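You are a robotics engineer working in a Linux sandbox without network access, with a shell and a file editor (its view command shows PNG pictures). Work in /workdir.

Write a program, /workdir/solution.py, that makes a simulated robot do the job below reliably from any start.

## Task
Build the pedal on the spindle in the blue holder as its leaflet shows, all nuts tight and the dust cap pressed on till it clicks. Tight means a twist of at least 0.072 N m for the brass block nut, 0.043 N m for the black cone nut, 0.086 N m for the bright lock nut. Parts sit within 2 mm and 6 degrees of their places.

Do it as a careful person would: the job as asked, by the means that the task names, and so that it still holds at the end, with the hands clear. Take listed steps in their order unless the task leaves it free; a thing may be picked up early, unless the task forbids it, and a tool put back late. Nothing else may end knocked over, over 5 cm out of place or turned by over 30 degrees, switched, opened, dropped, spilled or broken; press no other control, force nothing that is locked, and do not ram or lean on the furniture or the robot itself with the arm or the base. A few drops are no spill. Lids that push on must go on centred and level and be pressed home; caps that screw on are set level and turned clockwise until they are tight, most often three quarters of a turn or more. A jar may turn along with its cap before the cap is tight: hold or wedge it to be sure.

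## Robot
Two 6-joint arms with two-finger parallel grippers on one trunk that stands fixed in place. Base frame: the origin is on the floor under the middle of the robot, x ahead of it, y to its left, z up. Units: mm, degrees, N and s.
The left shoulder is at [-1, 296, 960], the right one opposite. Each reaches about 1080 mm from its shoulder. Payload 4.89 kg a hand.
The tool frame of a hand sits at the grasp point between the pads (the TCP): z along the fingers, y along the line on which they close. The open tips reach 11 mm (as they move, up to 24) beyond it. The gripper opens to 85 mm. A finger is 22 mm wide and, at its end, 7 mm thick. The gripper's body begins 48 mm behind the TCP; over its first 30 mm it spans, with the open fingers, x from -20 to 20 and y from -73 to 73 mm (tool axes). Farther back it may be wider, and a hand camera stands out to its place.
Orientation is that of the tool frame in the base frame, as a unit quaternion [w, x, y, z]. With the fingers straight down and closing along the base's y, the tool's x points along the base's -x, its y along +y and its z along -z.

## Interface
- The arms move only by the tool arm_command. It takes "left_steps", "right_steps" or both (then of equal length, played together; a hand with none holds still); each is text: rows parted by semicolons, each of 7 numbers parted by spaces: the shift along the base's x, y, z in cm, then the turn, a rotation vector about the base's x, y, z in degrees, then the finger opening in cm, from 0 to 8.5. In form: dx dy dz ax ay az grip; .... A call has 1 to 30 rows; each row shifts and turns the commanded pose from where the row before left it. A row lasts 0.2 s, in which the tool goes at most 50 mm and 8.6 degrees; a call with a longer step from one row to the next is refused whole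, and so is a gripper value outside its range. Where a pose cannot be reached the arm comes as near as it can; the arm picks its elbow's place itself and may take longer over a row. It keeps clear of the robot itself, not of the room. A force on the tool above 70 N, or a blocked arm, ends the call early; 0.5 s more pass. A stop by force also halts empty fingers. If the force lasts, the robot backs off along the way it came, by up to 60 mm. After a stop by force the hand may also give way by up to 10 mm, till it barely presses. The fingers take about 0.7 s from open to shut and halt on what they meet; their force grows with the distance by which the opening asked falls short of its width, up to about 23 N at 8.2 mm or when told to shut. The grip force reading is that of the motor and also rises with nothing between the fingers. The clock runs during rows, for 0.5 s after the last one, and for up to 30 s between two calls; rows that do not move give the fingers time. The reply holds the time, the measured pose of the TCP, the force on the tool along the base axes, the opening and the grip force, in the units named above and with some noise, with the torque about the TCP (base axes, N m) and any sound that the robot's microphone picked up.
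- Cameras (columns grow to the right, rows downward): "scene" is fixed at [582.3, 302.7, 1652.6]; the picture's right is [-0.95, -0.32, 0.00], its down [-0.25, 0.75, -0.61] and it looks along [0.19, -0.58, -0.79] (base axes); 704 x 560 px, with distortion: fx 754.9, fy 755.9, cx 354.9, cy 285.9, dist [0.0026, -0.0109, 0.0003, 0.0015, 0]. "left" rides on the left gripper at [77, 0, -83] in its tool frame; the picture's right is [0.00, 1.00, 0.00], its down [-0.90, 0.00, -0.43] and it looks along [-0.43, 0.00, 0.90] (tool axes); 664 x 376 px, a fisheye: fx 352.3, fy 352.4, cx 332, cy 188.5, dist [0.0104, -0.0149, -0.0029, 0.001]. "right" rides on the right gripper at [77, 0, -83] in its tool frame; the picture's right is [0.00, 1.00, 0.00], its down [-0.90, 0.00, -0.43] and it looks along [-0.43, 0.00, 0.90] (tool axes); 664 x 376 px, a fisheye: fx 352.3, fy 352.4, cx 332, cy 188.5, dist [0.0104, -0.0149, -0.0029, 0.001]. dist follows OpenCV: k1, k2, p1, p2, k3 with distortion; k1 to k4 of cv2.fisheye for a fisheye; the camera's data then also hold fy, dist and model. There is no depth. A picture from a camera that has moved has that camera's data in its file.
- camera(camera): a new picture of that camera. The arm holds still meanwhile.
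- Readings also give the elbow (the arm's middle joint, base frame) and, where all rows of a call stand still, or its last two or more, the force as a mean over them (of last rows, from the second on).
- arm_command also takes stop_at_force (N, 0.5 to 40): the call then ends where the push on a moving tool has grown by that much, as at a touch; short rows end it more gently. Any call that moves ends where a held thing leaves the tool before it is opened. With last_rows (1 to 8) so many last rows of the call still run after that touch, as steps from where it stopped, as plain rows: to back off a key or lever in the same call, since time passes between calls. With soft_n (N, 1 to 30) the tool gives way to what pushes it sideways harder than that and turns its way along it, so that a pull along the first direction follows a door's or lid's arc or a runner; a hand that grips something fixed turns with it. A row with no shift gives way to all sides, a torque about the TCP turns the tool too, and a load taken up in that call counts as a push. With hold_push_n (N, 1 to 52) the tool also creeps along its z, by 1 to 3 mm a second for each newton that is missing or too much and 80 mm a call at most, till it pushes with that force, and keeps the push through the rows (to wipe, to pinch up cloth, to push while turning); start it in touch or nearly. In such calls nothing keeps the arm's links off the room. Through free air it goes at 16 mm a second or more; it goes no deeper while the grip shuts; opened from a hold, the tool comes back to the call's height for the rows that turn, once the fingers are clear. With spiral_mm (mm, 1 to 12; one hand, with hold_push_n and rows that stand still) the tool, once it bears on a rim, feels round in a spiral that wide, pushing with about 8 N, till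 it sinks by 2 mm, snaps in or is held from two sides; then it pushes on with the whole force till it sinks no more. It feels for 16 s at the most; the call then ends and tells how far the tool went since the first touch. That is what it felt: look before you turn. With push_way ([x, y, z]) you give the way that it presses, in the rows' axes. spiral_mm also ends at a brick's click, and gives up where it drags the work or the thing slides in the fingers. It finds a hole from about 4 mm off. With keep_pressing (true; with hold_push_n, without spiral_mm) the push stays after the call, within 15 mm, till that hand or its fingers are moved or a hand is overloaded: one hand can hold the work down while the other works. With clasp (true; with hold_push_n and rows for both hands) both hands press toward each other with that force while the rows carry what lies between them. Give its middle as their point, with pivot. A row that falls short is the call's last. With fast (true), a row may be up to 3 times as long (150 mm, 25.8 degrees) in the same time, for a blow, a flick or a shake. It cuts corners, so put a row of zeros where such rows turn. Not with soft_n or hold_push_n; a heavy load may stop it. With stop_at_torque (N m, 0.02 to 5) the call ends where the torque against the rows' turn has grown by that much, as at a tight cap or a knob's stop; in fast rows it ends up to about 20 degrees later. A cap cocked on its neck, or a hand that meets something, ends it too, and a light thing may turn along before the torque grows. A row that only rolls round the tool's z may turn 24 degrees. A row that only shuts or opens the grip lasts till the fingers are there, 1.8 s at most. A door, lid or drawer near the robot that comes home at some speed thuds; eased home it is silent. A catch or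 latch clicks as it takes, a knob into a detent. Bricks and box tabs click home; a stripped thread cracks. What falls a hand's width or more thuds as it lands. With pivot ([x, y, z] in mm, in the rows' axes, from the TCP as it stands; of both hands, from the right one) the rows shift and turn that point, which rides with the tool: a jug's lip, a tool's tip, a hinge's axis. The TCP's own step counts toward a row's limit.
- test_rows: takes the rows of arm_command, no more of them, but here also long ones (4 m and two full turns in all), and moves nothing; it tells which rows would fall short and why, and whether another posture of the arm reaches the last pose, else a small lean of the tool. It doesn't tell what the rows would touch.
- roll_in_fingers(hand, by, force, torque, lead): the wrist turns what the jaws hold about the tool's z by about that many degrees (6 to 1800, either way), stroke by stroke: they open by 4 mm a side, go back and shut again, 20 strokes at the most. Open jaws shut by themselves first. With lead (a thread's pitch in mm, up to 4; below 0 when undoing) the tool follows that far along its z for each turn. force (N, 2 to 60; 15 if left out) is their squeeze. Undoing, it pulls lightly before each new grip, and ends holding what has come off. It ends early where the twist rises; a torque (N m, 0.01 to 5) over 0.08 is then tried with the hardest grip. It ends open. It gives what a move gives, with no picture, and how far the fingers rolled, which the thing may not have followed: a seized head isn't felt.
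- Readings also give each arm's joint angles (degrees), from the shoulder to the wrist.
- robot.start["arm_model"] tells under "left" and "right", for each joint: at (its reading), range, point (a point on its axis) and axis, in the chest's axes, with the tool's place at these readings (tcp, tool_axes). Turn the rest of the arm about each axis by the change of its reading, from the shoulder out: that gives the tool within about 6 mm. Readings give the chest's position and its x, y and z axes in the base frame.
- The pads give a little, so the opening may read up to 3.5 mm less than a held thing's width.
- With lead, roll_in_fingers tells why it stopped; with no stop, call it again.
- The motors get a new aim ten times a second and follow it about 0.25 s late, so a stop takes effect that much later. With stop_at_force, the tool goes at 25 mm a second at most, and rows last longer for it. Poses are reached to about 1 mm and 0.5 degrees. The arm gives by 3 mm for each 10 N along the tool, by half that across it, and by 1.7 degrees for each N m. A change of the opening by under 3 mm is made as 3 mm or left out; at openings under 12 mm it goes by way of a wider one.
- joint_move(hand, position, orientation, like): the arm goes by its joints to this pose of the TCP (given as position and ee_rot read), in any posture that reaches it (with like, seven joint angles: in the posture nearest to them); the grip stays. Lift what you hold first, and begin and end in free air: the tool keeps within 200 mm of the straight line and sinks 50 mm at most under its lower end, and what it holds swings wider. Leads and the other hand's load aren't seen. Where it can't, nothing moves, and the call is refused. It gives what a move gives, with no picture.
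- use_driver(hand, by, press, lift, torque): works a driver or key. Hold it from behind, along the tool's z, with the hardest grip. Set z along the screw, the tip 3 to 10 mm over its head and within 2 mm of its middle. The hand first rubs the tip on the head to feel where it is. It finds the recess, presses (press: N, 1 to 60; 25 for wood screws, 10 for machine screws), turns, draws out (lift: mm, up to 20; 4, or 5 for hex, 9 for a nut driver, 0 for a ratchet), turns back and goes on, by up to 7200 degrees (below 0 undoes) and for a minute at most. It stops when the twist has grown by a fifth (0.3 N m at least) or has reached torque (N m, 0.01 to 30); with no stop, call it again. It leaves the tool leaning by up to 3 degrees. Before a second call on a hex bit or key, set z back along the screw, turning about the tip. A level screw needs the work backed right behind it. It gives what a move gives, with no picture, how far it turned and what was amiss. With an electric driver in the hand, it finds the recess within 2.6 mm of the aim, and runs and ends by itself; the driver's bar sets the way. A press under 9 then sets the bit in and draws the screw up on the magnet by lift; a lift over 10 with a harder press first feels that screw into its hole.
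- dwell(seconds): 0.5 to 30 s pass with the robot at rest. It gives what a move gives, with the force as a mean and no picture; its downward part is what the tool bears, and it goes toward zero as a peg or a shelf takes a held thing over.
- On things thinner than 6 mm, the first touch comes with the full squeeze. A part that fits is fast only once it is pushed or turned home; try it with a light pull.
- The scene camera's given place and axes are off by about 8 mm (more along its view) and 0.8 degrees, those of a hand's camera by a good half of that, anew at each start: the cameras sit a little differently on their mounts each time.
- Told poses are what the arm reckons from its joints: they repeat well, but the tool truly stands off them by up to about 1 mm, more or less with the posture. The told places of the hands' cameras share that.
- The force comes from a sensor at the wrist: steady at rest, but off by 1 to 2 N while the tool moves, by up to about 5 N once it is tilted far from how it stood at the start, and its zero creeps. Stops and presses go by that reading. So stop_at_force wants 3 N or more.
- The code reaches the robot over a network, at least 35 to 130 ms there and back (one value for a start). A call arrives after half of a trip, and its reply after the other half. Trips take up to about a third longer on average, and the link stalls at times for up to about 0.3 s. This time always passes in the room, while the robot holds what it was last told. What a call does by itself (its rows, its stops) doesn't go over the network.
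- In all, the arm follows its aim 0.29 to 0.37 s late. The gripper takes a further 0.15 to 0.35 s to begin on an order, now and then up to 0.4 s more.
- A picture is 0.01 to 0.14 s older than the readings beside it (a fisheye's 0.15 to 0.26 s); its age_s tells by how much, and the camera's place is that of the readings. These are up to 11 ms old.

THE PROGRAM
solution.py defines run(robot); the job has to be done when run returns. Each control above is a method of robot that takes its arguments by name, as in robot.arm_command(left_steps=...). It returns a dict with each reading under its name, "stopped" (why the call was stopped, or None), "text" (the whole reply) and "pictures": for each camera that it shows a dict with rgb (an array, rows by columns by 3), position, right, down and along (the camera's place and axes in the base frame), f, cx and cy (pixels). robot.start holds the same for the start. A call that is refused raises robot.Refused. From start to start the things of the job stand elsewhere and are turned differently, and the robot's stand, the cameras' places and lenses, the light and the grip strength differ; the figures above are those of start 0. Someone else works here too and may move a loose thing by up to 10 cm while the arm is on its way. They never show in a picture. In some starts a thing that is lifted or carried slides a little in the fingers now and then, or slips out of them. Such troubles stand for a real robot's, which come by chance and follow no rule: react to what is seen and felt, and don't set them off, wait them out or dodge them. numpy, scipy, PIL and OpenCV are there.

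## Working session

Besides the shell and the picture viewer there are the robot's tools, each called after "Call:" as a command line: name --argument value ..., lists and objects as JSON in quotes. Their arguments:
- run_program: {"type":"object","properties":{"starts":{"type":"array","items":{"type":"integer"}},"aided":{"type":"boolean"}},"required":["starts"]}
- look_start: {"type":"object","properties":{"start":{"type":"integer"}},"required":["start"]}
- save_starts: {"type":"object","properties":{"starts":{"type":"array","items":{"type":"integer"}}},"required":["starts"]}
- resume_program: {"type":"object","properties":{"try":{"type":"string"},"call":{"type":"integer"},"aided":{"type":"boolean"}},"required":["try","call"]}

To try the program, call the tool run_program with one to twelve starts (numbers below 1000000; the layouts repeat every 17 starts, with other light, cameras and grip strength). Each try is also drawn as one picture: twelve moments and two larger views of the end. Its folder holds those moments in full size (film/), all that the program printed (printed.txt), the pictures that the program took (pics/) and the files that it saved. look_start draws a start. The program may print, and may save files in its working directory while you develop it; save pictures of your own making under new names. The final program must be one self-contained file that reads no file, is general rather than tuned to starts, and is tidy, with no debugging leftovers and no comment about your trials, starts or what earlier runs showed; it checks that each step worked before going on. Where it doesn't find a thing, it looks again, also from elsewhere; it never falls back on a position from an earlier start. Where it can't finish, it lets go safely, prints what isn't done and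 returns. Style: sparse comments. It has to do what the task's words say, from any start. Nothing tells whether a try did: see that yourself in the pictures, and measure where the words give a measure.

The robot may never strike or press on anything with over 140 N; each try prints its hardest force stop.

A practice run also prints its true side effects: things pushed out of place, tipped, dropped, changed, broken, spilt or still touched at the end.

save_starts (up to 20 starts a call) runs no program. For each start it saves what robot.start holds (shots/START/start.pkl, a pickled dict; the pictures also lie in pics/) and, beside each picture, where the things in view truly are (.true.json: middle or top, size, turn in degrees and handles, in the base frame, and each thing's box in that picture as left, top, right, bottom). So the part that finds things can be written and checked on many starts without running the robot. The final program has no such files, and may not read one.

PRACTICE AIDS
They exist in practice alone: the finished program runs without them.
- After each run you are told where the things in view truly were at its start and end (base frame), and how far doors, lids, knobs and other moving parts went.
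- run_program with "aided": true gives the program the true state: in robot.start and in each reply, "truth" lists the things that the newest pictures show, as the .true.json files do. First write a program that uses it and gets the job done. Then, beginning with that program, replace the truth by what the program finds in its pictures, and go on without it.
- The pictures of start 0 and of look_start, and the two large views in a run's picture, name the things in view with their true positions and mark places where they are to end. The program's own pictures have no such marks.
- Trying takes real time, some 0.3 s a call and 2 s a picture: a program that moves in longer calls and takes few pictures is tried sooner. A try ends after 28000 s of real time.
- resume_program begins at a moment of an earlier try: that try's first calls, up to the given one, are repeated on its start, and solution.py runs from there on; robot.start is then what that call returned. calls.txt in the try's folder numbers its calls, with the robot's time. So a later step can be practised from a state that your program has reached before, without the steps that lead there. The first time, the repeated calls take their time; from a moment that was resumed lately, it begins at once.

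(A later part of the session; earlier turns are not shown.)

```bash
cd /workdir/dev; cat p0_head.py p1_arm.py
```

```text
"""Builds the rubber-block pedal on the spindle in the blue holder, with the right arm and its hand camera."""
import functools
import itertools

import cv2
import numpy as np
from scipy import ndimage
from scipy.optimize import least_squares
from scipy.spatial import ConvexHull, cKDTree
from scipy.spatial.transform import Rotation as Rot

X, Y, Z = np.eye(3)
DOWN = np.diag([-1.0, 1.0, -1.0])


class Failed(Exception):
    """Something went wrong that may go right at another attempt."""


class Slipped(Failed):
    """The held part has left the fingers."""


class Hopeless(Exception):
    """The job cannot be finished."""


class Lost(Hopeless):
    """A part is nowhere to be seen on the bench."""


# ---------------------------------------------------------------- geometry

def unit(v):
    v = np.asarray(v, float)
    return v / (np.linalg.norm(v, axis=-1, keepdims=True) + 1e-12)


def norm(v):
    return np.linalg.norm(v, axis=-1)


def turn(degrees):
    return Rot.from_rotvec(np.asarray(degrees, float), degrees=True).as_matrix()


def turn_of(R):
    return Rot.from_matrix(R).as_rotvec(degrees=True)


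def rz(degrees):
    return turn(Z * degrees)


def wrap(angle, period=360.0):
    return (angle + period / 2) % period - period / 2


def bearing(v):
    return np.degrees(np.arctan2(v[..., 1], v[..., 0]))


def angle_between(a, b):
    return np.degrees(np.arccos(np.clip(np.sum(unit(a) * unit(b), -1), -1, 1)))


def swing(a, b):
    """The shortest rotation that takes direction a to direction b."""
    axis = np.cross(a, b)
    if norm(axis) < 1e-9:
        axis = np.cross(a, X if abs(a[0]) < 0.9 else Y)
    return turn(unit(axis) * angle_between(a, b))


def pose(p=(0, 0, 0), R=np.eye(3)):
    T = np.eye(4)
    T[:3, :3], T[:3, 3] = R, p
    return T


def inv(T):
    return pose(-T[:3, :3].T @ T[:3, 3], T[:3, :3].T)


def place(T, P):
    return np.asarray(P, float) @ T[:3, :3].T + T[:3, 3]


def shifted(T, d):
    return pose(T[:3, 3] + d, T[:3, :3])


def hand_rot(yaw=0.0, pitch=0.0):
    """Fingers down, the camera looking toward yaw; pitch tips the fingers that way."""
    return rz(yaw) @ turn(-Y * pitch) @ DOWN


def grid(*axes):
    return np.stack(np.meshgrid(*axes, indexing='ij'), -1)


def sphere(count):
    """Evenly spread directions, from up to down."""
    k = np.arange(count) + 0.5
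    z = 1 - 2 * k / count
    return np.column_stack([np.sqrt(1 - z * z) * np.cos(2.4 * k), np.sqrt(1 - z * z) * np.sin(2.4 * k), z])


def sample(image, uv):
    """Bilinear values of an image at pixel places of any shape; zero outside."""
    flat = np.asarray(uv, np.float32).reshape(-1, 2)
    width = min(max(len(flat), 1), 4096)
    padded = np.concatenate([flat, np.zeros((-len(flat) % width if len(flat) else 1, 2), np.float32)])
    out = cv2.remap(image, padded.reshape(-1, width, 2), None, cv2.INTER_LINEAR)
    return out.reshape((-1,) + image.shape[2:])[:len(flat)].reshape(np.shape(uv)[:-1] + image.shape[2:])


# ---------------------------------------------------------------- the arm

class Kinematics:
    """Closed-form joint angles and link places of a six-joint arm, elbow up."""

    def __init__(self, start, side):
        model = start['arm_model'][side]
        chest = pose(start['chest position'], np.array(start['chest axes']).T)
        base, shoulder, _, elbow, wrist1, wrist2, wrist3 = place(chest, model['point'])
        across = unit(chest[:3, :3] @ model['axis'][1])
        flat = lambda v: norm(v - across * (v @ across))
        self.base = np.array([base[0], base[1], shoulder[2]])
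        self.upper, self.fore = flat(elbow - shoulder), flat(wrist1 - elbow)
        self.offset = (wrist2 - base) @ across
        self.fore_offset = (wrist1 - base) @ across
        self.link = np.array(model['axis'][5]) @ (wrist2 - wrist3)
        self.hand = norm(place(chest, model['tcp']) - wrist3) + 100.0
        self.range = np.array(model['range'], float)[[0, 1, 3, 4, 5, 6]]

    def solve(self, T):
        """For tool poses (..., 4, 4): joint angles, spare reach, and the elbow and wrist places."""
        x, z = T[..., :3, 0], T[..., :3, 2]
        centre = T[..., :3, 3] - self.hand * z
        d = centre - self.base
        q1 = np.arctan2(d[..., 1], d[..., 0]) - np.arcsin(np.clip(self.offset / norm(d[..., :2]), -1, 1))
        ahead = np.stack([np.cos(q1), np.sin(q1), 0 * q1], -1)
        across = np.cross(Z, ahead)
        back = unit(np.cross(across, z))
        wrist2 = centre + self.link * back
        r, h = np.sum((wrist2 - self.base) * ahead, -1), (wrist2 - self.base)[..., 2]
        span = np.hypot(r, h)
        bend = np.arccos(np.clip((span ** 2 - self.upper ** 2 - self.fore ** 2) / (2 * self.upper * self.fore), -1, 1))
        lean = np.arctan2(r, h) - np.arctan2(self.fore * np.sin(bend), self.upper + self.fore * np.cos(bend))
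        pitch = np.arctan2(-back[..., 2], -np.sum(back * ahead, -1))
        q5 = np.arccos(np.clip(np.sum(across * z, -1), -1, 1))
        q6 = np.arctan2(np.sum(np.cross(back, x) * z, -1), np.sum(back * x, -1))
        joints = np.degrees(np.stack([q1, lean, bend, lean + bend + pitch, q5, q6], -1))
        side = self.base + self.fore_offset * across
        elbow = side + self.upper * (np.sin(lean)[..., None] * ahead + np.cos(lean)[..., None] * Z)
        wrist1 = side + r[..., None] * ahead + h[..., None] * Z
        return joints, self.upper + self.fore - span, (elbow, wrist1, wrist2, centre, across)

    def reaches(self, T):
        joints, spare, _ = self.solve(T)
        inside = (joints > self.range[:, 0] + 6) & (joints < self.range[:, 1] - 10)
        return (spare > 8) & inside.all(-1) & (abs(joints[..., 4] - 90) < 70)

    def path(self, A, B, step=35.0, step_turn=7.0):
        """Poses from A to B on a straight line, turning the way round that the last joint allows."""
        leans, yaws = [], []
        for T in (A, B):
            lean = swing(-Z, T[:3, 2])
            joints = self.solve(T)[0]
            guess = joints[0] - joints[5]
            leans.append(turn_of(lean))
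            yaws.append(guess + wrap(bearing(-(lean.T @ T[:3, 0])) - guess))
        angle = np.hypot(norm(leans[1] - leans[0]), yaws[1] - yaws[0]) * 1.1
        count = int(max(1, np.ceil(norm(B[:3, 3] - A[:3, 3]) / step), np.ceil(angle / step_turn)))
        s = np.linspace(0, 1, count + 1)[:, None]
        out = np.tile(np.eye(4), (count + 1, 1, 1))
        out[:, :3, 3] = A[:3, 3] * (1 - s) + B[:3, 3] * s
        out[:, :3, :3] = turn(leans[0] * (1 - s) + leans[1] * s) @ turn(Z * (yaws[0] * (1 - s) + yaws[1] * s)) @ DOWN
        return out


class Arm:
    def __init__(self, robot, side):
        self.robot, self.side = robot, side
        self.kin, self.clicked = Kinematics(robot.start, side), False
        self.take(robot.start)
        self.grip = min(self.width, 85.0)

    def take(self, reply):
        s = self.side
        w, x, y, z = reply[s + '_ee_rot']
        self.T = pose(reply[s + '_position'], Rot.from_quat([x, y, z, w]).as_matrix())
        self.width = reply[s + '_gripper_width']
        self.force = np.array(reply.get(s + '_mean force', reply[s + '_wrist_force']), float)
        self.moment = np.array(reply[s + '_moment'], float)
        self.joints = reply[s + '_joint angles']
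        heard = ' '.join(line for line in reply['text'].splitlines() if line.startswith('heard'))
        self.clicked |= 'snap' in heard or 'click' in heard
        return reply.get('stopped')

    @property
    def p(self):
        return self.T[:3, 3].copy()

    def rows(self, shifts, turns=None, grip=None, **options):
        """Plays rows of shifts (mm) and turns (degrees); returns why it stopped, or None."""
        if grip is not None:
            self.grip = float(np.clip(grip, 0, 85))
        shifts = np.reshape(shifts, (-1, 3))
        turns = np.zeros_like(shifts) if turns is None else np.reshape(turns, (-1, 3))
        table = np.column_stack([shifts / 10, turns, np.full(len(shifts), self.grip / 10)])
        for first in range(0, len(table), 30):
            text = '; '.join(' '.join('%.4f' % v for v in row) for row in table[first:first + 30])
            stopped = self.take(self.robot.arm_command(**{self.side + '_steps': text}, **options))
            if stopped:
                return stopped
        return None

    def follow(self, poses, **options):
        turns = turn_of(poses[1:, :3, :3] @ poses[:-1, :3, :3].transpose(0, 2, 1))
        return self.rows(np.diff(poses[:, :3, 3], axis=0), turns, **options)

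    def line(self, T, step=35.0, **options):
        return self.follow(self.kin.path(self.T, T, step), **options)

    def shift(self, d, step=35.0, **options):
        count = max(1, int(np.ceil(norm(d) / step)))
        return self.rows(np.tile(np.asarray(d) / count, (count, 1)), **options)

    def spin(self, degrees, step=23.5, **options):
        """Turns the upright hand about itself, anticlockwise as seen from above."""
        count = max(1, int(np.ceil(abs(degrees) / step)))
        return self.rows(np.zeros((count, 3)), np.tile(Z * degrees / count, (count, 1)), **options)

    def fingers(self, opening):
        if abs(opening - self.grip) > 0.1:
            self.rows(np.zeros(3), grip=opening)

    def feel(self):
        self.rows(np.zeros((2, 3)))
        return self.force
```

```bash
cd /workdir/dev; cat p91_hand.py
```

```text
# ---------------------------------------------------------------- taking hold

# Width between the pads, height of the hold on the part, and how far a pad reaches below that height.
RING_HOLDS = {SEAL: (22, 2, 4), CAGE: (16.4, 1.8, 4), LOWER_CUP: (22, 0.9, 4), UPPER_CUP: (22, 10.1, 4),
              WASHER: (15.8, 1, 4), BRASS_NUT: (11, 5.5, 4.8), CONE_NUT: (13, 6.5, 4.8), LOCK_NUT: (12, 4.5, 4.2)}
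PINCH_LEANS = (0, -10, 10, -22, 22, -35, 35, -48, 48, -60, 60, -72, 72)


class Grasp:
    """A way to hold a part: the tool's pose G in the part's frame. A shallow one is made by feeling for the ground."""

    def __init__(self, G, width, cost, shallow=False):
        self.G, self.width, self.cost, self.shallow = G, width, cost, shallow
        self.pitch = np.degrees(np.arctan2(-G[2, 0], -G[2, 2]))


def level_grasp(width, height, depth, yaw, lean, cost=0.0, shallow=False):
    """A hold on an upright part at height, with the pads' lowest corner depth below that."""
    slant = np.radians(abs(lean))
    inset = min(depth / (2 * np.sin(slant) + 1e-6), 11)
    back = min((depth - inset * np.sin(slant)) / np.cos(slant), 25)
    G = pose(height * Z, hand_rot(yaw, lean)) @ pose([np.sign(lean) * (inset - 11), 0, back - pad_tip(width)])
    return Grasp(G, width, cost, shallow)


@functools.cache
def upright_grasps(shape):
    if shape in RING_HOLDS:
        width, height, depth = RING_HOLDS[shape]
        leans = ((-35, 0), (-28, 2), (-43, 2), (-52, 5), (-18, 6), (0, 8), (-62, 9), (-70, 10))
        yaws = range(0, 360, 60 if shape in NUTS else 15)
        found = [level_grasp(width, height, depth, yaw, lean, cost) for yaw in yaws for lean, cost in leans]
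        if shape in NUTS:
            found += [level_grasp(width, height - 1.5, depth + 1.2, yaw, lean, cost - 0.5) for yaw in yaws for lean, cost in leans]
        elif shape is not UPPER_CUP:
            found += [level_grasp(width, 1.8, 0.8, yaw, lean, 12 - lean / 6, True) for yaw in yaws for lean in (0, -10, -18, -26, -38)]
        return found
    leans = (0, -15, 15, -30, 30, -45, -60)
    if shape is PLATE:
        return ([level_grasp(27.8, 1.3, 4.2, yaw, lean, abs(lean + 30) / 10) for yaw in (0, 180) for lean in leans[:6]]
                + [level_grasp(27.8, 2, 1, yaw, lean, 10 + abs(lean) / 6, True) for yaw in (0, 180) for lean in (0, -12, 12, -30)])
    sides, heights, depth = {
        BARREL: ([(16, yaw) for yaw in range(0, 360, 15)], (72, 50), 14),
        CAP: ([(25.8, yaw) for yaw in range(0, 360, 15)], (14, 11), 9),
        FRAME: ([(57.6, 90), (57.6, 270)], (70, 60, 45, 30), 9),
        BLOCK: ([(24.6, 0), (21.6, 90), (24.6, 180), (21.6, 270)], (58, 66, 41), 12)}[shape]
    return [level_grasp(width, height, depth, yaw, lean, abs(lean + 10 * (shape is BARREL)) / 10 + abs(height - heights[0]) / 15)
            for (width, yaw), height, lean in itertools.product(sides, heights, leans)]


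def pinch_lines(shape):
    """Where a part can be pinched: the width there, the point between the pads, the line's direction and a cost."""
    def across(width, heights, yaws=range(0, 180, 15), cost=0.0, at=0 * X):
        return [(width, at + z * Z, rz(yaw) @ Y, cost + number / 2) for number, z in enumerate(heights) for yaw in yaws]

    ends = [(shape.size[2], shape.middle, Z, 1.5)]
    if shape in NUTS:
        flats, heights = RING_HOLDS[shape][0], (shape.middle[2], shape.size[2] - 1.5)
        return across(flats, heights, (0, 60, 120)) + across(flats * 1.15, heights, (30, 90, 150), 1) + ends
    if shape in (LOWER_CUP, UPPER_CUP):
        return ends + [line for width, z, cost in ((22, 0.9, 0), (18.8, 4.5, 0.5), (11.8, 9, 1))
                       for line in across(width, [z if shape is LOWER_CUP else 11 - z], cost=cost)]
    if shape is FRAME:
        return (across(57.6, (60, 45, 70, 33, 24), [90]) + [(2.6, np.array([x, y, 3.7]), Z, 3) for x, y in ((0, 12), (0, -12), (16, 6), (-16, 6), (16, -6), (-16, -6))]
                + [line for x in (-BOLT, BOLT) for line in across(5.6, (30, 50, 70), (0, 90), 5, x * X)])
    if shape is PLATE:
        return across(27.8, [2], [0]) + across(72, [2], [90], 3) + across(20, [2], [0], 2, BOLT * X) + across(20, [2], [0], 2, -BOLT * X)
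    if shape is BLOCK:
        return across(24.6, (58, 68, 41, 25, 13), [0]) + across(21.6, (58, 68, 41, 25, 13), [90]) + ends
    heights = {BARREL: (70, 55, 40, 25, 10), CAP: (15, 10, 5)}.get(shape, [max(shape.middle[2], 1.6)])
    return across(shape.size[0], heights) + ends


def pinches(shape, T, floor):
    """Grasps for a part in any pose T, with the pads as deep as the floor under it allows."""
    found, back = [], inv(T)
    for width, point, line, cost in pinch_lines(shape):
        point, line, tip = place(T, point), T[:3, :3] @ line, pad_tip(width)
        for y, lean in itertools.product((line, -line), PINCH_LEANS) if abs(line[2]) < 0.5 else ():
            R = hand_rot(bearing(y) - 90, lean)
            R = swing(R[:, 1], y) @ R
            for aside in (0, -5, 5, -8.5, 8.5):
                most = (point[2] - floor - 1 - 11 * abs(R[2, 0]) - aside * R[2, 0] - abs(y[2]) * (width / 2 + 7)) / -R[2, 2]
                for depth in [min(most, 9)] * int(most > 0.5) + [2.5] * int(most > 5):
                    G = back @ pose(point, R) @ pose([-aside, 0, depth - tip])
                    q = place(inv(G), shape.rim)
                    if not ((abs(q[:, 0]) < 12) & (q[:, 2] < tip + 1) & (abs(q[:, 1]) > width / 2 + 1)).any():
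                        found.append(Grasp(G, width, cost + 4 / (depth + 0.5) + aside ** 2 / 30 + abs(lean) / 40, most < 2))
    return found


def tilt_of(shape, down):
    tilt = angle_between(down, -Z)
    return np.minimum(tilt, 180 - tilt) if shape in REVERSIBLE else tilt


@functools.cache
def release_poses():
    return np.array([pose(R=hand_rot(0, lean)) for lean in range(-72, 73)])


def release(shape, hold, width):
    """How best to put a held part down so that it ends up upright: cost, its pose when let go and once settled."""
    hands, boxes = release_poses(), hand_boxes(width + 7)
    poses = hands @ hold
    downs = -poses[:, 2, :3]
    rests = shape.settled(downs)
    lowest = lambda T, P: (T[:, 2, :3] @ P.T).min(1) + T[:, 2, 3]
    part, pads, body = lowest(poses, shape.rim), lowest(hands, corners(boxes[:2])), lowest(hands, corners(boxes[2:]))
    drop, topple, tilt = np.maximum(part - pads, 0), angle_between(downs, rests), tilt_of(shape, rests)
    unsure = ndimage.maximum_filter1d(tilt, 21) - ndimage.minimum_filter1d(tilt, 21) > 20
    cost = tilt / 12 + topple / 15 + drop / 2.5 + abs(np.arange(-72, 73)) / 60
    cost[(body < np.minimum(part, pads) + 2) | (topple > 45) | (drop > 10)] = np.inf
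    cost[((tilt < 45) & ((topple > 2) | (drop > 2)) if max(shape.size) > 75 else unsure)] = np.inf
    k = np.argmin(cost)
    there = shifted(poses[k], -place(poses[k], shape.middle) * [1, 1, 0] - min(part[k], pads[k]) * Z)
    return cost[k], there, resting(shape, swing(poses[k, :3, :3] @ rests[k], -Z) @ poses[k, :3, :3])


def stretch(T, way, length, step=6.0):
    return np.array([shifted(T, way * d) for d in np.linspace(0, length, int(np.ceil(length / step)) + 1)])


def hand_yaw(T):
    return bearing(np.cross(T[:3, 1], Z))


class Handler(Worker):
    def way_in(self, part, grasp, others):
        """How to come at a part with a grasp, clear of the other things' points: (cost, opening, way out), or None."""
        world, T = self.world, part.T @ grasp.G
        if T[2, 2] > -0.28 or abs(T[2, 1]) > 0.5 or world.clearance(T, grasp.width + 4, others) < 0.3 or world.room(T) < 0:
            return None
        everything = np.vstack([others, place(part.T, part.shape.skin).astype(np.float32)])
        for gap, extra in ((5, 0), (3, 1), (2, 3)):
            opening = min(grasp.width + 2 * gap, 85)
            for way in (Z, -T[:3, 2]):
                path = stretch(T, way, 45)
                least = world.clearance(path, opening, everything, floor=0.8)
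                if least >= 0.8:
                    out = stretch(shifted(T, 4 * Z), way, 56)
                    if min(world.room(path).min(), world.room(out).min()) >= 0 and world.clearance(out, grasp.width, others, floor=0.8) >= 0.8:
                        return extra + max(0, 2.5 - least) + max(0, 20 - world.room(T)) / 10 + 5 * abs(T[2, 1]), opening, way
        return None

    def choose(self, part, options, onward):
        """Of the options (cost, the part's pose, grasp), the best that can take the part and for which onward has a plan."""
        best, known, start = None, {}, part.T
        others = self.world.points([part])
        others = others[norm(others - part.middle) < 340]
        for cost, part.T, grasp in sorted(options, key=lambda option: option[0]):
            if cost == np.inf or best and cost + min(plan[0] for plan in known.values() if plan) >= best[0]:
                break
            key = tuple((rz(-hand_yaw(grasp.G) * (part.shape in ROUND + NUTS)) @ grasp.G[:3]).round(1).flat)
            way = self.way_in(part, grasp, others) if known.get(key, True) else None
            if way and key not in known:
                known[key] = onward(inv(grasp.G), grasp.width)
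            if way and known[key]:
                cost += way[0] + known[key][0] + abs(wrap(hand_yaw(part.T @ grasp.G) - 90)) / 120
                if best is None or cost < best[0]:
                    best = cost, part.T, grasp, way[1], way[2]
        part.T = best[1] if best else start
        print('  choose', part.name, len(options), best and (round(best[0], 1), best[2].width, 'pitch', round(best[2].pitch), 'on pad', (place(inv(best[2].G), part.shape.middle) - Z * pad_tip(best[2].width)).round(1), round(hand_yaw(part.T @ best[2].G)), best[3], best[4]))  #dbg
        return best and best[2:]

    def way_to_use(self, part, onward):
        """A grasp with which a part can go straight to its place."""
        shape = part.shape
        if part.T[2, 2] > 0.99:
            return self.choose(part, [(grasp.cost, part.T, grasp) for grasp in upright_grasps(shape)], onward)
        ends = [part.T, part.T @ end_for_end(shape)][:(shape in TALL) * (1 + (shape in REVERSIBLE))]
        return self.choose(part, [(grasp.cost + abs(grasp.pitch) / 10, T, grasp) for T in ends for grasp in pinches(shape, T, self.floor_under(part))
                                  if abs(grasp.G[2, 1]) < 0.01 and -73 < grasp.pitch < 33 and grasp.width > 10], onward)

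    def way_to_shift(self, part):
        """A grasp with which a part can be put on the free table, as nearly upright as may be."""
        grasps = pinches(part.shape, part.T, self.floor_under(part)) + upright_grasps(part.shape) * int(part.T[2, 2] > 0.99)
        options = [(grasp.cost + release(part.shape, inv(grasp.G), grasp.width)[0], part.T, grasp) for grasp in grasps]
        return self.choose(part, options, lambda hold, width: self.way_to_rest(part, hold, width))

    def floor_under(self, part):
        return self.world.support(place(part.T, part.shape.rim)).min()

    def close_in(self, T, way, distance, force=6):
        """Comes to T against way from distance away, in shorter and shorter legs that trim the sideways error."""
        for left in [d for d in (9, 2.5) if d < distance - 2] + [0]:
            if self.arm.line(shifted(T, way * left), step=5 if left > 5 else 1.3, stop_at_force=force):
                return False
        return True

    def grips(self):
        return self.arm.width > self.arm.grip + 2.5

    def check_grip(self):
        if not self.grips():
            raise Slipped('the %s has left the fingers' % self.held.name)

    def pick(self, part, grasp, opening, way):
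        arm, shape = self.arm, part.shape
        checked, part.doubtful = part.checked, True
        arm.fingers(opening)
        self.travel(shifted(part.T @ grasp.G, way * 45))
        view = self.look()
        T, score = fit(shape, part.T, [view], upright_freedom(1.5, 0, 2 * (shape not in ROUND)), fineness(shape))
        print('  pre', part.name, T[:3, 3] - part.T[:3, 3], round(score, 2))  #dbg
        show('pre ' + part.name, view, [(shape, T)])  #dbg
        if score > 0.3 and norm(T[:3, 3] - part.T[:3, 3]) < (2 if checked else 4):
            part.T = T
        elif not checked or score < 0.2:
            raise Failed('the %s is not seen where it was' % part.name)
        goal = part.T @ grasp.G
        if not self.close_in(goal, way, 45) and norm(arm.p - goal[:3, 3]) > 2:
            arm.shift(30 * way, step=10)
            raise Failed('the hand met something on its way to the ' + part.name)
        if grasp.shallow:
            arm.fingers(grasp.width + 4)
            arm.shift(-3 * Z, step=0.5, stop_at_force=3)
        self.hold = inv(arm.T) @ part.T
        arm.fingers(max(grasp.width - 9, 0))
        arm.feel()
        print('  width', arm.width, grasp.width, arm.p - goal[:3, 3], arm.force)  #dbg
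        if abs(arm.width - grasp.width) > 2.6:
            arm.fingers(opening)
            arm.shift(45 * way, step=10)
            raise Failed('the fingers did not get the ' + part.name)
        point = place(grasp.G, [0, 0, pad_tip(grasp.width)])
        R = swing(self.hold[:3, :3] @ grasp.G[:3, 1], Y) @ self.hold[:3, :3]
        self.hold = pose(place(self.hold, point) * [1, 0, 1] - R @ point, R)
        self.held, self.grasp = part, grasp
        if arm.shift(4 * Z + 6 * way, step=3, stop_at_force=20) or arm.shift(50 * way, step=12):
            self.check_grip()
            raise Failed('the %s is caught' % part.name)
        self.check_grip()

    def measure_hold(self, view):
        """Finds how the held part lies between the fingers, which may have let it slide."""
        self.check_grip()
        shape, side = self.held.shape, view.tool[:3, 1]
        P, ahead = view.tool @ self.hold, unit(np.cross(side, Z))
        long = shape in TALL + (PLATE,)
        near = freedom([0.6 * side, 1.2 * ahead], [1.2 * side] * long + [Z] * (shape is PLATE))
        wide = freedom([0.6 * side, 3 * ahead] + [3 * Z] * (shape in TALL), [5 * side] + [4 * Z] * (shape is PLATE))
        Q, score = fit(shape, P, [view], near, fineness(shape))
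        slid, slid_score = fit(shape, P, [view], wide, fineness(shape), rounds=3, tries=60)
        axes = np.array([ahead, side, Z]).T  #dbg
        print('  inhand', *[x for A, s in ((Q, score), (slid, slid_score)) for x in ((place(A, shape.middle) - place(P, shape.middle)) @ axes, (turn_of(A[:3, :3] @ P[:3, :3].T) @ axes)[1:].round(1), round(s, 2))])  #dbg
        if slid_score > max(score + 0.1, 0.4):
            Q = slid
        self.hold = inv(view.tool) @ Q
        return Q

    def let_go(self, T):
        self.arm.fingers(self.grasp.width + 7)
        self.held.T, self.held = T, None

    def way_to_rest(self, part, hold, width):
        """Where on the free table a part held so can be put down: (cost, its poses when let go and once settled), or None."""
        world = self.world
        cost, there, rest = release(part.shape, hold, width)
        hand, P = there @ inv(hold), world.points([part])
        upright = tilt_of(part.shape, -rest[2, :3]) < 20
        heading = 90 - hand_yaw(hand) if upright else 90 - bearing(rest[:, 2])
        for number, spot in enumerate(world.free_spots(part)[:10] if cost < np.inf else ()):
            for yaw in heading + np.array([0, -90, 180, 90] if upright else [0, 45, -45, 90, 180, -90]):
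                at = pose(spot, rz(yaw))
                T = shifted(at @ hand, Z)
                if world.room(stretch(T, Z, 60)).min() > 10 and world.clearance(stretch(T, -T[:3, 2], 40), width + 7, P, floor=0.5) >= 0.5:
                    return number / 10, at @ there, at @ rest
        return None

    def set_down(self):
        """Puts the held part on a free spot, upright if it can, where it can be taken afresh."""
        arm, part = self.arm, self.held
        plan = self.way_to_rest(part, self.hold, self.grasp.width)
        if plan is None:
            raise Failed('there is no spot to put the %s down' % part.name)
        self.travel(shifted(plan[1], 28 * Z) @ inv(self.hold))
        view = self.look()
        Q = self.measure_hold(view)
        show('stand', view, [(part.shape, Q)])  #dbg
        arm.line(shifted(plan[1], 14 * Z) @ inv(self.hold), step=4, stop_at_force=3)
        touched = arm.line(shifted(plan[1], -9 * Z) @ inv(self.hold), step=1.2, stop_at_force=3)
        print('  set', bool(touched), (arm.T @ self.hold)[:3, 3] - plan[1][:3, 3], 'tilt', angle_between(plan[1][:3, 2], Z).round(), angle_between(plan[2][:3, 2], Z).round())  #dbg
        self.check_grip()
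        self.let_go(plan[2])
        arm.shift(-40 * arm.T[:3, 2], step=10)
        part.doubtful = True

    def fetch(self, part, onward=None):
        """Takes a part with a hold for which onward has a plan, after putting it right on the table if need be.

        Without onward it only gets the part to stand upright."""
        for _ in range(6):
            if self.held:
                self.set_down()
            part.checked = part.T is None or part.doubtful
            if part.checked:
                self.locate(part)
            if onward is None and part.T[2, 2] > 0.97:
                return None
            plan = onward and self.way_to_use(part, onward)
            if plan:
                return self.pick(part, *plan)
            plan = self.way_to_shift(part)
            if not plan:
                part.doubtful = True
                break
            self.pick(part, *plan)
        raise Failed('the %s cannot be reached' % part.name)

    def withdraw(self):
        """After a mishap: takes note of a lost part and raises the hand clear of the work."""
        arm, world = self.arm, self.world
        arm.feel()
        if self.held and not self.grips():
            self.held.T, self.held = None, None
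        lowest = arm.p[2] - 25 if self.held is None else place(arm.T @ self.hold, self.held.shape.skin)[:, 2].min()
        rise = world.table + SPINDLE_TOP + 12 - lowest
        if rise > 0:
            path = stretch(arm.T, Z, rise)
            ways = [T for T, room in zip(path, np.minimum.accumulate(world.room(path))) if room > -5] or [arm.T]
            if arm.line(ways[-1], step=5, stop_at_force=15) and not self.held:
                arm.shift(-30 * arm.T[:3, 2], step=5, stop_at_force=15)
        if self.held and not self.grips():
            self.held.T, self.held = None, None
```

```bash
cd /workdir/dev; cat p92_job.py
```

```text
# ---------------------------------------------------------------- building

class Step:
    """A part's place: its height over the holder's underside, or on a bolt (0 for both) over the frame's."""

    def __init__(self, name, height, bolt=None, probe=None, twist=None):
        self.name, self.height, self.bolt, self.twist = name, height, bolt, twist
        self.probe = probe  # finger opening and height at which the fingertips meet the seated ring


PITCH, THREAD, PLATE_HEIGHT = 1.0, 6.0, 86.9
STEPS = [Step('dust seal', 29.4, probe=(17.5, 33.4)), Step('ball cage', 33.2, probe=(12.2, 36.8)),
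         Step('lower cup', 33.3, probe=(15.5, 39.4)), Step('frame', 33.6), Step('barrel', 39.6),
         Step('tread block', 5, bolt=1), Step('tread block', 5, bolt=-1), Step('end plate', PLATE_HEIGHT, bolt=0),
         Step('brass nut', 89.6, bolt=1, twist=0.072), Step('brass nut', 89.6, bolt=-1, twist=0.072),
         Step('upper cup', 114.8, probe=(15.5, 125.8)), Step('ball cage', 121.4, probe=(12.2, 125.8)),
         Step('cone nut', 126.2, twist=0.043), Step('washer', 135.2, probe=(12.2, 137.3)),
         Step('lock nut', 137.1, twist=0.086), Step('dust cap', 126)]
SEARCH = [0.8 * ring * (rz(360 * k / count) @ X) for ring, count in ((1, 6), (2, 10), (3, 14)) for k in range(count)]


class Builder(Handler):
    def part(self, name, fitted=False):
        return next(p for p in self.world.parts if p.name == name and p.fitted == fitted)

    def pedal(self, skip=()):
        return [(p.shape, p.T) for p in self.world.parts if p.fitted and p not in skip] + [(SPINDLE, self.world.holder)]

    def target(self, step):
        """Where a step's part comes to rest on its rod, and the rod's tip: its shape, pose and height."""
        if step.bolt is None:
            base, tip = self.world.holder, SPINDLE_TIP
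        elif step.twist:
            base, tip = self.part('end plate', True).T @ pose(-PLATE_HEIGHT * Z), BOLT_TIPS[step.bolt]
        else:
            base, tip = self.part('frame', True).T, BOLT_TIPS[step.bolt]
        seat = base @ pose([BOLT * (step.bolt or 0), 0, step.height + THREAD * bool(step.twist)])
        return seat, tip, base, base[2, 3] + tip.bounds[1, 2]

    def way_down(self, part, hold, width, seat, top):
        """How to bring a held part down a rod from height top: (cost, the part's pose at its seat, drop left), or None."""
        world, options = self.world, []
        P = world.points([part])
        P = P[norm(P - seat[:3, 3]) < 330]
        above = world.table + SPINDLE_TOP + 10 - seat[2, 3]
        for spin in range(0, 360, 15) if part.shape in ROUND + NUTS else (0, 180):
            T = seat @ pose(R=rz(spin)) @ inv(hold)
            room = world.room(np.array([T, shifted(T, Z * (above + 10)), self.sighting(T, above), shifted(T, -40 * T[:3, 2])])).min()
            if room >= 0:
                options.append((abs(wrap(hand_yaw(T) - 90)) / 90 + max(0, 20 - room) / 10, spin, T))
        most = 0 if part.shape in NUTS + (CAP,) else min(13, max(top - seat[2, 3] - 3, 0))
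        best = None
        for cost, spin, T in sorted(options, key=lambda option: option[0]):
            if best and cost > best[0]:
                break
            drop = np.inf
            for rise in np.r_[np.arange(above, 13, -6), 13, 11, 9:-1:-1]:
                if min(world.clearance(shifted(T, Z * rise), w, P) for w in (width, width + 7)) < 1:
                    break
                drop = rise
            if drop <= most and (best is None or cost + drop / 4 < best[0]):
                if world.clearance(stretch(shifted(T, Z * drop), -T[:3, 2], 40), width + 7, P, floor=1) >= 1:
                    best = cost + drop / 4, pose(R=rz(spin)), drop
        return best

    @staticmethod
    def sighting(T, rise, aside=28):
        """The hand above T and to one side, so that its camera sees the rod beside the held part."""
        return shifted(T, rise * Z + aside * unit(np.cross(T[:3, 1], Z)))

    def sight(self, step, spin):
        """Looks at the held part and the rod's tip in one picture; returns the part's seat as seen from there."""
        world, shape, looks = self.world, self.held.shape, 0
        for aside in (28, 42, -30, 56, -44, 20):
            seat, tip, base, _ = self.target(step)
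            T = self.sighting(seat @ spin @ inv(self.hold), world.table + SPINDLE_TOP + 10 - seat[2, 3], aside)
            around = place(inv(T @ self.hold) @ base, rings(3.5, [0]) + tip.solids[0].bounds.mean(0))
            hidden = shape.hides(around, place(inv(self.hold), self.mount[:3, 3])).any() and shape is not PLATE
            if (hidden and (looks or aside != 20)) or not self.route(T):
                continue
            self.travel(T)
            view, looks = self.look(), looks + 1
            held = [(shape, self.measure_hold(view))]
            if shape is BRASS_NUT:
                plate = self.part('end plate', True)
                T, score = fit(PLATE, plate.T, [view], upright_freedom(1, 0, 2.5), 1.1, others=held + self.pedal([plate]))
                print('  plate', (T - plate.T)[:2, 3], bearing(T[:, 0]).round(1), round(score, 2))  #dbg
                plate.T = T if score > 0.5 else plate.T
                seat, tip, base, _ = self.target(step)
            ways = upright_freedom(0.9 if looks == 1 else 1.3, 0, 1.0 * (shape is PLATE))
            T, score = fit(tip, base, [view], ways, 0.5, rounds=1, others=held + self.pedal())
            off = norm((T @ inv(base) @ seat - seat)[:3, 3])
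            print('  rod', aside, (T @ inv(base) @ seat - seat)[:2, 3], round(score, 2))  #dbg
            show('hand', view, held + [(tip, T)], place(held[0][1], shape.middle * .6) - aside * .36 * np.cross(view.tool[:3, 1], Z), 110 if shape in TALL or shape is PLATE else 75)  #dbg
            if score > 0.42 + 0.06 * off and off < 3.5:
                return T @ inv(base) @ seat @ spin
            if looks == 3:
                break
        if not looks:
            raise Failed('there is no clear way to the spindle')
        return seat @ spin

    def lower(self, seat, top, drop, taps):
        """Brings the held part down its rod, tapping round where it catches; returns how far above its seat it ends."""
        arm, world, shape = self.arm, self.world, self.held.shape
        end, slack = seat[2, 3] + drop, arm.force
        catches = [top, end + 3] + [world.table + SHOULDER] * (shape in (CAGE, LOWER_CUP, UPPER_CUP)) + [top - 19.5] * (shape is BLOCK)
        at = lambda z, d=0, yaw=0: shifted(seat, Z * (z - seat[2, 3]) + d) @ pose(R=rz(yaw)) @ inv(self.hold)
        height = lambda: (arm.T @ self.hold)[2, 3]

        def descend(to, d=0, yaw=0):
            heights = [height()]
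            while heights[-1] > to:
                slow = any(-3.5 < heights[-1] - z < 6 for z in catches)
                heights.append(max(heights[-1] - (1.2 if slow else 4), to))
            stopped = arm.follow(np.array([arm.T] + [at(z, d, yaw) for z in heights[1:] or heights]), stop_at_force=3.5)
            self.check_grip()
            return not stopped

        arm.line(at(world.table + SPINDLE_TOP + 10))
        if top - end < 6:
            # A nut goes on only a little way, so the rod's tip is first felt with its rim.
            aside = 2.5 * arm.T[:3, 1]
            if not (descend(top + 5, aside) and descend(top - 2, aside)) and height() > top - 1.5:
                print('  rim', round(height() - top, 1))  #dbg
                self.hold = inv(arm.T) @ shifted(arm.T @ self.hold, Z * (top - height()))
            arm.line(at(top + 4, aside))
            arm.line(at(top + 3))
        for to in (top + 7, top + 2.5, end - 2):
            if to < height() and not descend(to):
                break
        for _ in range(4):
            print('  lower', (height() - world.table).round(1), 'end', round(end - world.table, 1), (arm.p - at(height())[:3, 3])[:2], arm.force)  #dbg
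            first = stuck = height()
            if stuck < end + 1.4:
                break
            on_tip = stuck > top - 3
            slides_home = shape in ROUND and shape not in TALL and abs(stuck - world.table - SHOULDER) > 3
            for number, d in enumerate([0 * X] + SEARCH[:taps if on_tip else 0 if slides_home else 16]):
                yaw = (0, 2.5, -2.5)[number % 3] * (shape is BLOCK and not on_tip)
                arm.line(at(stuck + 2.8, d, yaw))
                if shape in NUTS and arm.force[2] < slack[2] - 4:
                    return 0.0
                if number and not on_tip and (arm.force - slack) @ unit(d) < -3.5:
                    continue
                descend(max(stuck - 3.5, end - 2), d, yaw)
                if height() < max(stuck - 2.4, end + 1.3):
                    print('   found', number, d[:2], round(height() - stuck, 1))  #dbg
                    seat = shifted(seat, d) @ pose(R=rz(yaw))
                    break
                stuck = np.clip(height(), stuck, first + 1)
            else:
                arm.line(at(stuck + 2.8))
                descend(end - 2)
                break
            if height() > end + 1.3:
                descend(end - 2)
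        return height() - seat[2, 3]

    def put_on(self, part, step, attempt):
        """Brings a part onto its rod and lets it go there."""
        arm = self.arm
        seat, _, _, top = self.target(step)
        onward = lambda hold, width: self.way_down(part, hold, width, seat, top)
        if self.held and attempt % 3 == 2:
            self.set_down()
        if not self.held:
            self.fetch(part, onward)
        plan = onward(self.hold, self.grasp.width)
        if plan is None:
            self.set_down()
            raise Failed('the %s lay badly in the fingers' % part.name)
        seat, drop = self.sight(step, plan[1]), plan[2]
        arm.clicked = False
        try:
            left = self.lower(seat, top, drop, 30 if attempt else 16)
        except Slipped:
            left = 0.0
        show('down', self.look(), [(part.shape, arm.T @ self.hold)])  #dbg
        if left > drop + 1.5 and (seat[2, 3] + left > top - 12 or not step.probe):
            raise Failed('the %s did not go down its rod' % part.name)
        if part.shape is CAP and self.grips():
            arm.rows(np.zeros((6, 3)), hold_push_n=8, push_way=[0, 0, -1])
        self.let_go(pose([*(arm.T @ self.hold)[:2, 3], seat[2, 3]], seat[:3, :3]) if step.twist else seat)
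        part.fitted = True
        if not step.probe:
            arm.shift(-40 * arm.T[:3, 2], step=12)

    def press_home(self, part, opening, top):
        """Feels with the fingertips astride the spindle how high a ring lies, and rubs it in if it hangs; False if it isn't there."""
        arm = self.arm
        seated = pose(self.world.holder[:3, 3]) @ level_grasp(opening, top, 0, hand_yaw(arm.T), self.grasp.pitch).G
        arm.shift(Z * (part.shape.size[2] + 7), step=6)
        arm.line(shifted(seated, Z * max(arm.p[2] - seated[2, 3], 7)), step=6)
        arm.fingers(opening)
        arm.line(shifted(seated, Z * min(arm.p[2] - seated[2, 3], 12)), step=3, stop_at_force=3)
        for radius in (0.9, 1.3, 1.6, 1.3, None):
            arm.line(shifted(seated, -4 * Z), step=1.2, stop_at_force=3)
            high = arm.p[2] - seated[2, 3]
            print('  probe', part.name, round(high, 1), arm.force)  #dbg
            if high < 1.7 or radius is None:
                break
            ring = [shifted(seated, Z * (high - 0.8) + radius * (rz(a) @ X)) for a in range(0, 720, 45)]
            arm.follow(np.array([arm.T] + ring + [shifted(seated, Z * (high + 2.5))]))
        arm.shift(6 * Z, step=6)
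        arm.fingers(self.grasp.width + 7)
        arm.shift(-40 * arm.T[:3, 2], step=12)
        if high >= 1.7:
            print('The %s lies %.1f mm high' % (part.name, high))
        return high > -1.6

    def seen_in_place(self, part):
        """Looks at the pedal from two sides, and from two more if in doubt, for whether a part is in its place."""
        ways = upright_freedom(0.8, 1.2, 2 * (part.shape not in ROUND))
        for first in (30, -120):
            views = self.views_of(part.middle + 20 * Z * (part.shape in TALL), 2, first)
            T, score = fit(part.shape, part.T, views, ways, fineness(part.shape), others=self.pedal([part]))
            print('  seat', part.name, T[:3, 3] - part.T[:3, 3], wrap(bearing(T[:, 0]) - bearing(part.T[:, 0])).round(1), round(score, 2))  #dbg
            for view in views: show('seat', view, [(part.shape, T)])  #dbg
            if score > 0.3 and norm((T - part.T)[:3, 3]) < 3:
                if part.shape is FRAME:
                    part.T = pose([*self.world.holder[:2, 3], part.T[2, 3]], T[:3, :3])
                return True
        return False

    def reach_nut(self, nut, look):
        """Brings the upright hand astride a nut's flats, with the wrist wound back for a long turn."""
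        arm, world = self.arm, self.world
        flats, P = RING_HOLDS[nut.shape][0], world.points([nut])
        P = P[norm(P - nut.middle) < 120]
        level = max(nut.shape.size[2] - 5, 1.5) + pad_tip(flats)
        hand = lambda yaw, rise=0: pose(nut.T[:3, 3] + Z * (level + rise), hand_rot(yaw))
        clear = lambda poses: world.clearance(np.array(poses), flats + 7, P, floor=1.2) >= 1.2
        first = arm.kin.solve(hand(0))[0][0] + 168
        yaws = first - (first - bearing(nut.T[:, 0])) % 60 - np.array([0, 60, 120])
        yaw = next((yaw for yaw in yaws if clear([hand(yaw)])), yaws[0])
        rise = next((r for r in (0, 9, 18, 27) if (r > 10 or not look) and clear([hand(a, r) for a in range(0, 180, 15)])), 36)
        if norm((arm.p - nut.middle)[:2]) > 4 or arm.T[2, 2] > -0.999:
            arm.fingers(flats + 7)
            self.travel(hand(yaw, rise))
        else:
            if rise:
                arm.shift(Z * (hand(0, rise)[2, 3] - arm.p[2]), step=12)
            arm.spin(yaw - arm.joints[0] + arm.joints[-1])
        if look:
            view = self.look()
            ways = freedom([0.8 * view.tool[:3, 1], 0.8 * view.tool[:3, 0] if nut.shape is BRASS_NUT else Z], [4 * Z])
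            T, score = max((fit(nut.shape, nut.T @ pose(R=rz(a)), [view], ways, 1.0, others=self.pedal([nut])) for a in (0, 20, -20)),
                           key=lambda found: found[1])
            print('   nut', (T - nut.T)[:3, 3], wrap(bearing(T[:, 0]) - bearing(nut.T[:, 0]), 60).round(1), round(score, 2))  #dbg
            show('nut', view, [(nut.shape, T)])  #dbg
            if score > 0.35 and norm((T - nut.T)[:3, 3]) < 4:
                nut.T = T
                yaw += wrap(bearing(T[:, 0]) - yaw, 60)
                yaw -= 60 * (yaw > first + 2)
        if rise:
            arm.line(hand(yaw, 7), step=5, stop_at_force=5)
        arm.line(hand(yaw), step=1.8, stop_at_force=4)
        if arm.p[2] > hand(yaw)[2, 3] + 2.5:
            raise Failed('the fingers met something beside the ' + nut.name)

    def tighten(self, nut, step):
        """Runs a nut down in long turns until it stops, and twists it there until it is tight; False if it isn't there."""
        arm, flats = self.arm, RING_HOLDS[nut.shape][0]
        floor = self.target(step)[0][2, 3] - THREAD
        stopped, firm, twists = False, 0, []
        for stroke in range(32):
            self.reach_nut(nut, stopped or stroke % 3 == 0 or stroke == 1)
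            zero = self.resting_twist() if stopped else 0
            arm.fingers(flats - 9)
            there = flats - 1.5 < arm.width < flats * 1.16 + 1.5
            before, high = arm.joints[-1], nut.T[2, 3] - floor
            z0 = arm.p[2]  #dbg
            twist, cammed = self.wrench(zero, 2.1 * step.twist) if there and stopped else (0, False)
            if twist > step.twist + 0.025:
                firm += 1 + cammed + 3 * (twist > 2.1 * step.twist)
            if twist > 0.055:
                twists.append(twist)
            elif there:
                speed = 8 if high < 1.3 else 22 if stroke else 11
                stopped = arm.spin(arm.joints[-1] - 166, speed, hold_push_n=3, stop_at_torque=0.065)
            turned = arm.joints[-1] - before
            nut.T = pose(nut.T[:3, 3] - Z * np.clip(PITCH * turned / 360, 0, max(high, 0)), rz(-turned * (not cammed)) @ nut.T[:3, :3])
            print('  stroke', stroke, 'z', round(nut.T[2, 3] - self.world.table, 1), 'dz', round(arm.p[2] - z0, 1), round(turned), bool(stopped), arm.width, arm.force, arm.moment[2])  #dbg
            stopped = bool(stopped) or high < 0.3
            arm.fingers(flats + 7)
            if not there or firm >= 4 or len(twists) > 6:
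                break
        arm.shift(36 * Z, step=12)
        if there and not twists:
            raise Hopeless('the %s does not get tight' % nut.name)
        if there and (max(twists) < step.twist + 0.02 or high > 2):
            print('The %s may not be home: it held %.3f N m, %.1f mm above its place' % (nut.name, max(twists), high))
        nut.T[2, 3] = floor
        return there

    def resting_twist(self):
        readings = []
        for _ in range(3):
            self.arm.rows(np.zeros(3))
            readings.append(self.arm.moment[2])
        return np.mean(readings)

    def wrench(self, zero, goal):
        """Turns the gripped nut on in small steps; returns the twist reached, and whether its corners forced the fingers apart."""
        arm, twists, narrowest = self.arm, [0.0], self.arm.width
        for _ in range(7):
            arm.spin(-3.5)
            twists.append(arm.moment[2] - zero)
            narrowest = min(narrowest, arm.width)
            cammed = arm.width > narrowest + 1
            if cammed or np.mean(twists[-2:]) > goal or len(twists) > 4 and max(twists) < 0.04:
                break
        print('  twist', np.round(twists[1:], 3), round(zero, 3), narrowest, arm.width)  #dbg
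        return np.convolve(twists, [0.5, 0.5]).max(), cammed

    def press_cap(self, cap):
        """Presses the cap with the shut fingertips, harder and harder, until it is heard to click or has sunk home."""
        arm = self.arm
        arm.fingers(0)
        T = pose(cap.T[:3, 3] + Z * (CAP.size[2] + pad_tip(0)), hand_rot(90))
        self.travel(shifted(T, 20 * Z))
        touched = not self.close_in(shifted(T, -4 * Z), Z, 24, 3)
        print('  touch', touched, arm.p - T[:3, 3])  #dbg
        for force in (8, 18, 30, 42, 52, 52):
            if touched and not (arm.clicked and force > 18):
                arm.rows(np.zeros((8, 3)), hold_push_n=force)
                print('  press', force, arm.p - T[:3, 3], arm.force)  #dbg
        sunk = arm.p[2] < T[2, 3] - 0.3
        arm.shift(40 * Z, step=10)
        return touched and (arm.clicked or sunk)

    def square_up(self):
        """Grips the pedal across its blocks, which turns it back from the holder's pins to the middle."""
        arm, holder = self.arm, self.world.holder
        T = pose(holder[:3, 3] + 116 * Z, hand_rot(bearing(holder[:, 0]) - 90))
        arm.fingers(85)
        self.travel(shifted(T, 32 * Z))
        if self.close_in(T, Z, 32, 4):
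            arm.fingers(67)
            print('  square', arm.width, arm.force, arm.moment)  #dbg
            arm.feel()
            arm.fingers(85)
        arm.shift(45 * Z, step=12)
        for part in self.world.parts:
            if part.fitted:
                x, _, z = place(inv(holder), part.T[:3, 3])
                part.T = holder @ pose([BOLT * round(x / BOLT), 0, z])

    def secure(self, part, step):
        """Makes a part fast where that is asked for; tells whether it is in its place."""
        if step.probe:
            return self.press_home(part, *step.probe)
        if step.twist:
            return self.tighten(part, step)
        return (part.shape is not CAP or self.press_cap(part)) and self.seen_in_place(part)

    def persist(self, action, times):
        """Calls action with the number of the attempt until it goes through; tells whether it did."""
        for attempt in range(times):
            try:
                action(attempt)
                return True
            except Failed as trouble:
                print('Trying again:', trouble)
                self.withdraw()
        return False

    def prepare(self):
        """Stands up the blocks and the cap if they lie, before the pedal is in the way."""
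        for part in self.world.parts:
            if part.shape in (BLOCK, CAP) and part.T is not None and part.T[2, 2] < 0.97:
                self.persist(lambda attempt: self.fetch(part), 3)
                if self.held and not self.persist(lambda attempt: self.set_down(), 3):
                    raise Hopeless('the %s cannot be put down' % part.name)

    def do(self, step):
        part = self.part(step.name)

        def fit_part(attempt):
            if not part.fitted:
                self.put_on(part, step, attempt)
            if not self.secure(part, step):
                part.fitted, part.doubtful = False, True
                part.T = part.T if part.shape is CAP else None
                raise Failed('the %s is not in its place' % part.name)

        if not self.persist(fit_part, 12):
            raise Hopeless('the %s could not be fitted' % step.name)
        if part.shape is UPPER_CUP:
            self.persist(lambda attempt: self.square_up(), 2)

    def retire(self):
        """Puts down what is still held and takes the hand clear of the work."""
        if self.world.table is not None:
            self.withdraw()
            if self.held:
                self.persist(lambda attempt: self.set_down(), 3)
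            self.persist(lambda attempt: self.travel(self.world.site @ pose([-200, 0, 250], hand_rot(0))), 3)


def run(robot):
    builder, left = Builder(robot), list(STEPS)
    try:
        builder.survey()
        builder.prepare()
        while left:
            builder.do(left[0])
            left.pop(0)
        print('The pedal is built.')
    except (Failed, Hopeless, robot.Refused) as trouble:
        print('Stopped: %s. Not done: %s.' % (trouble, ', '.join(step.name for step in left)))
    builder.retire()
```

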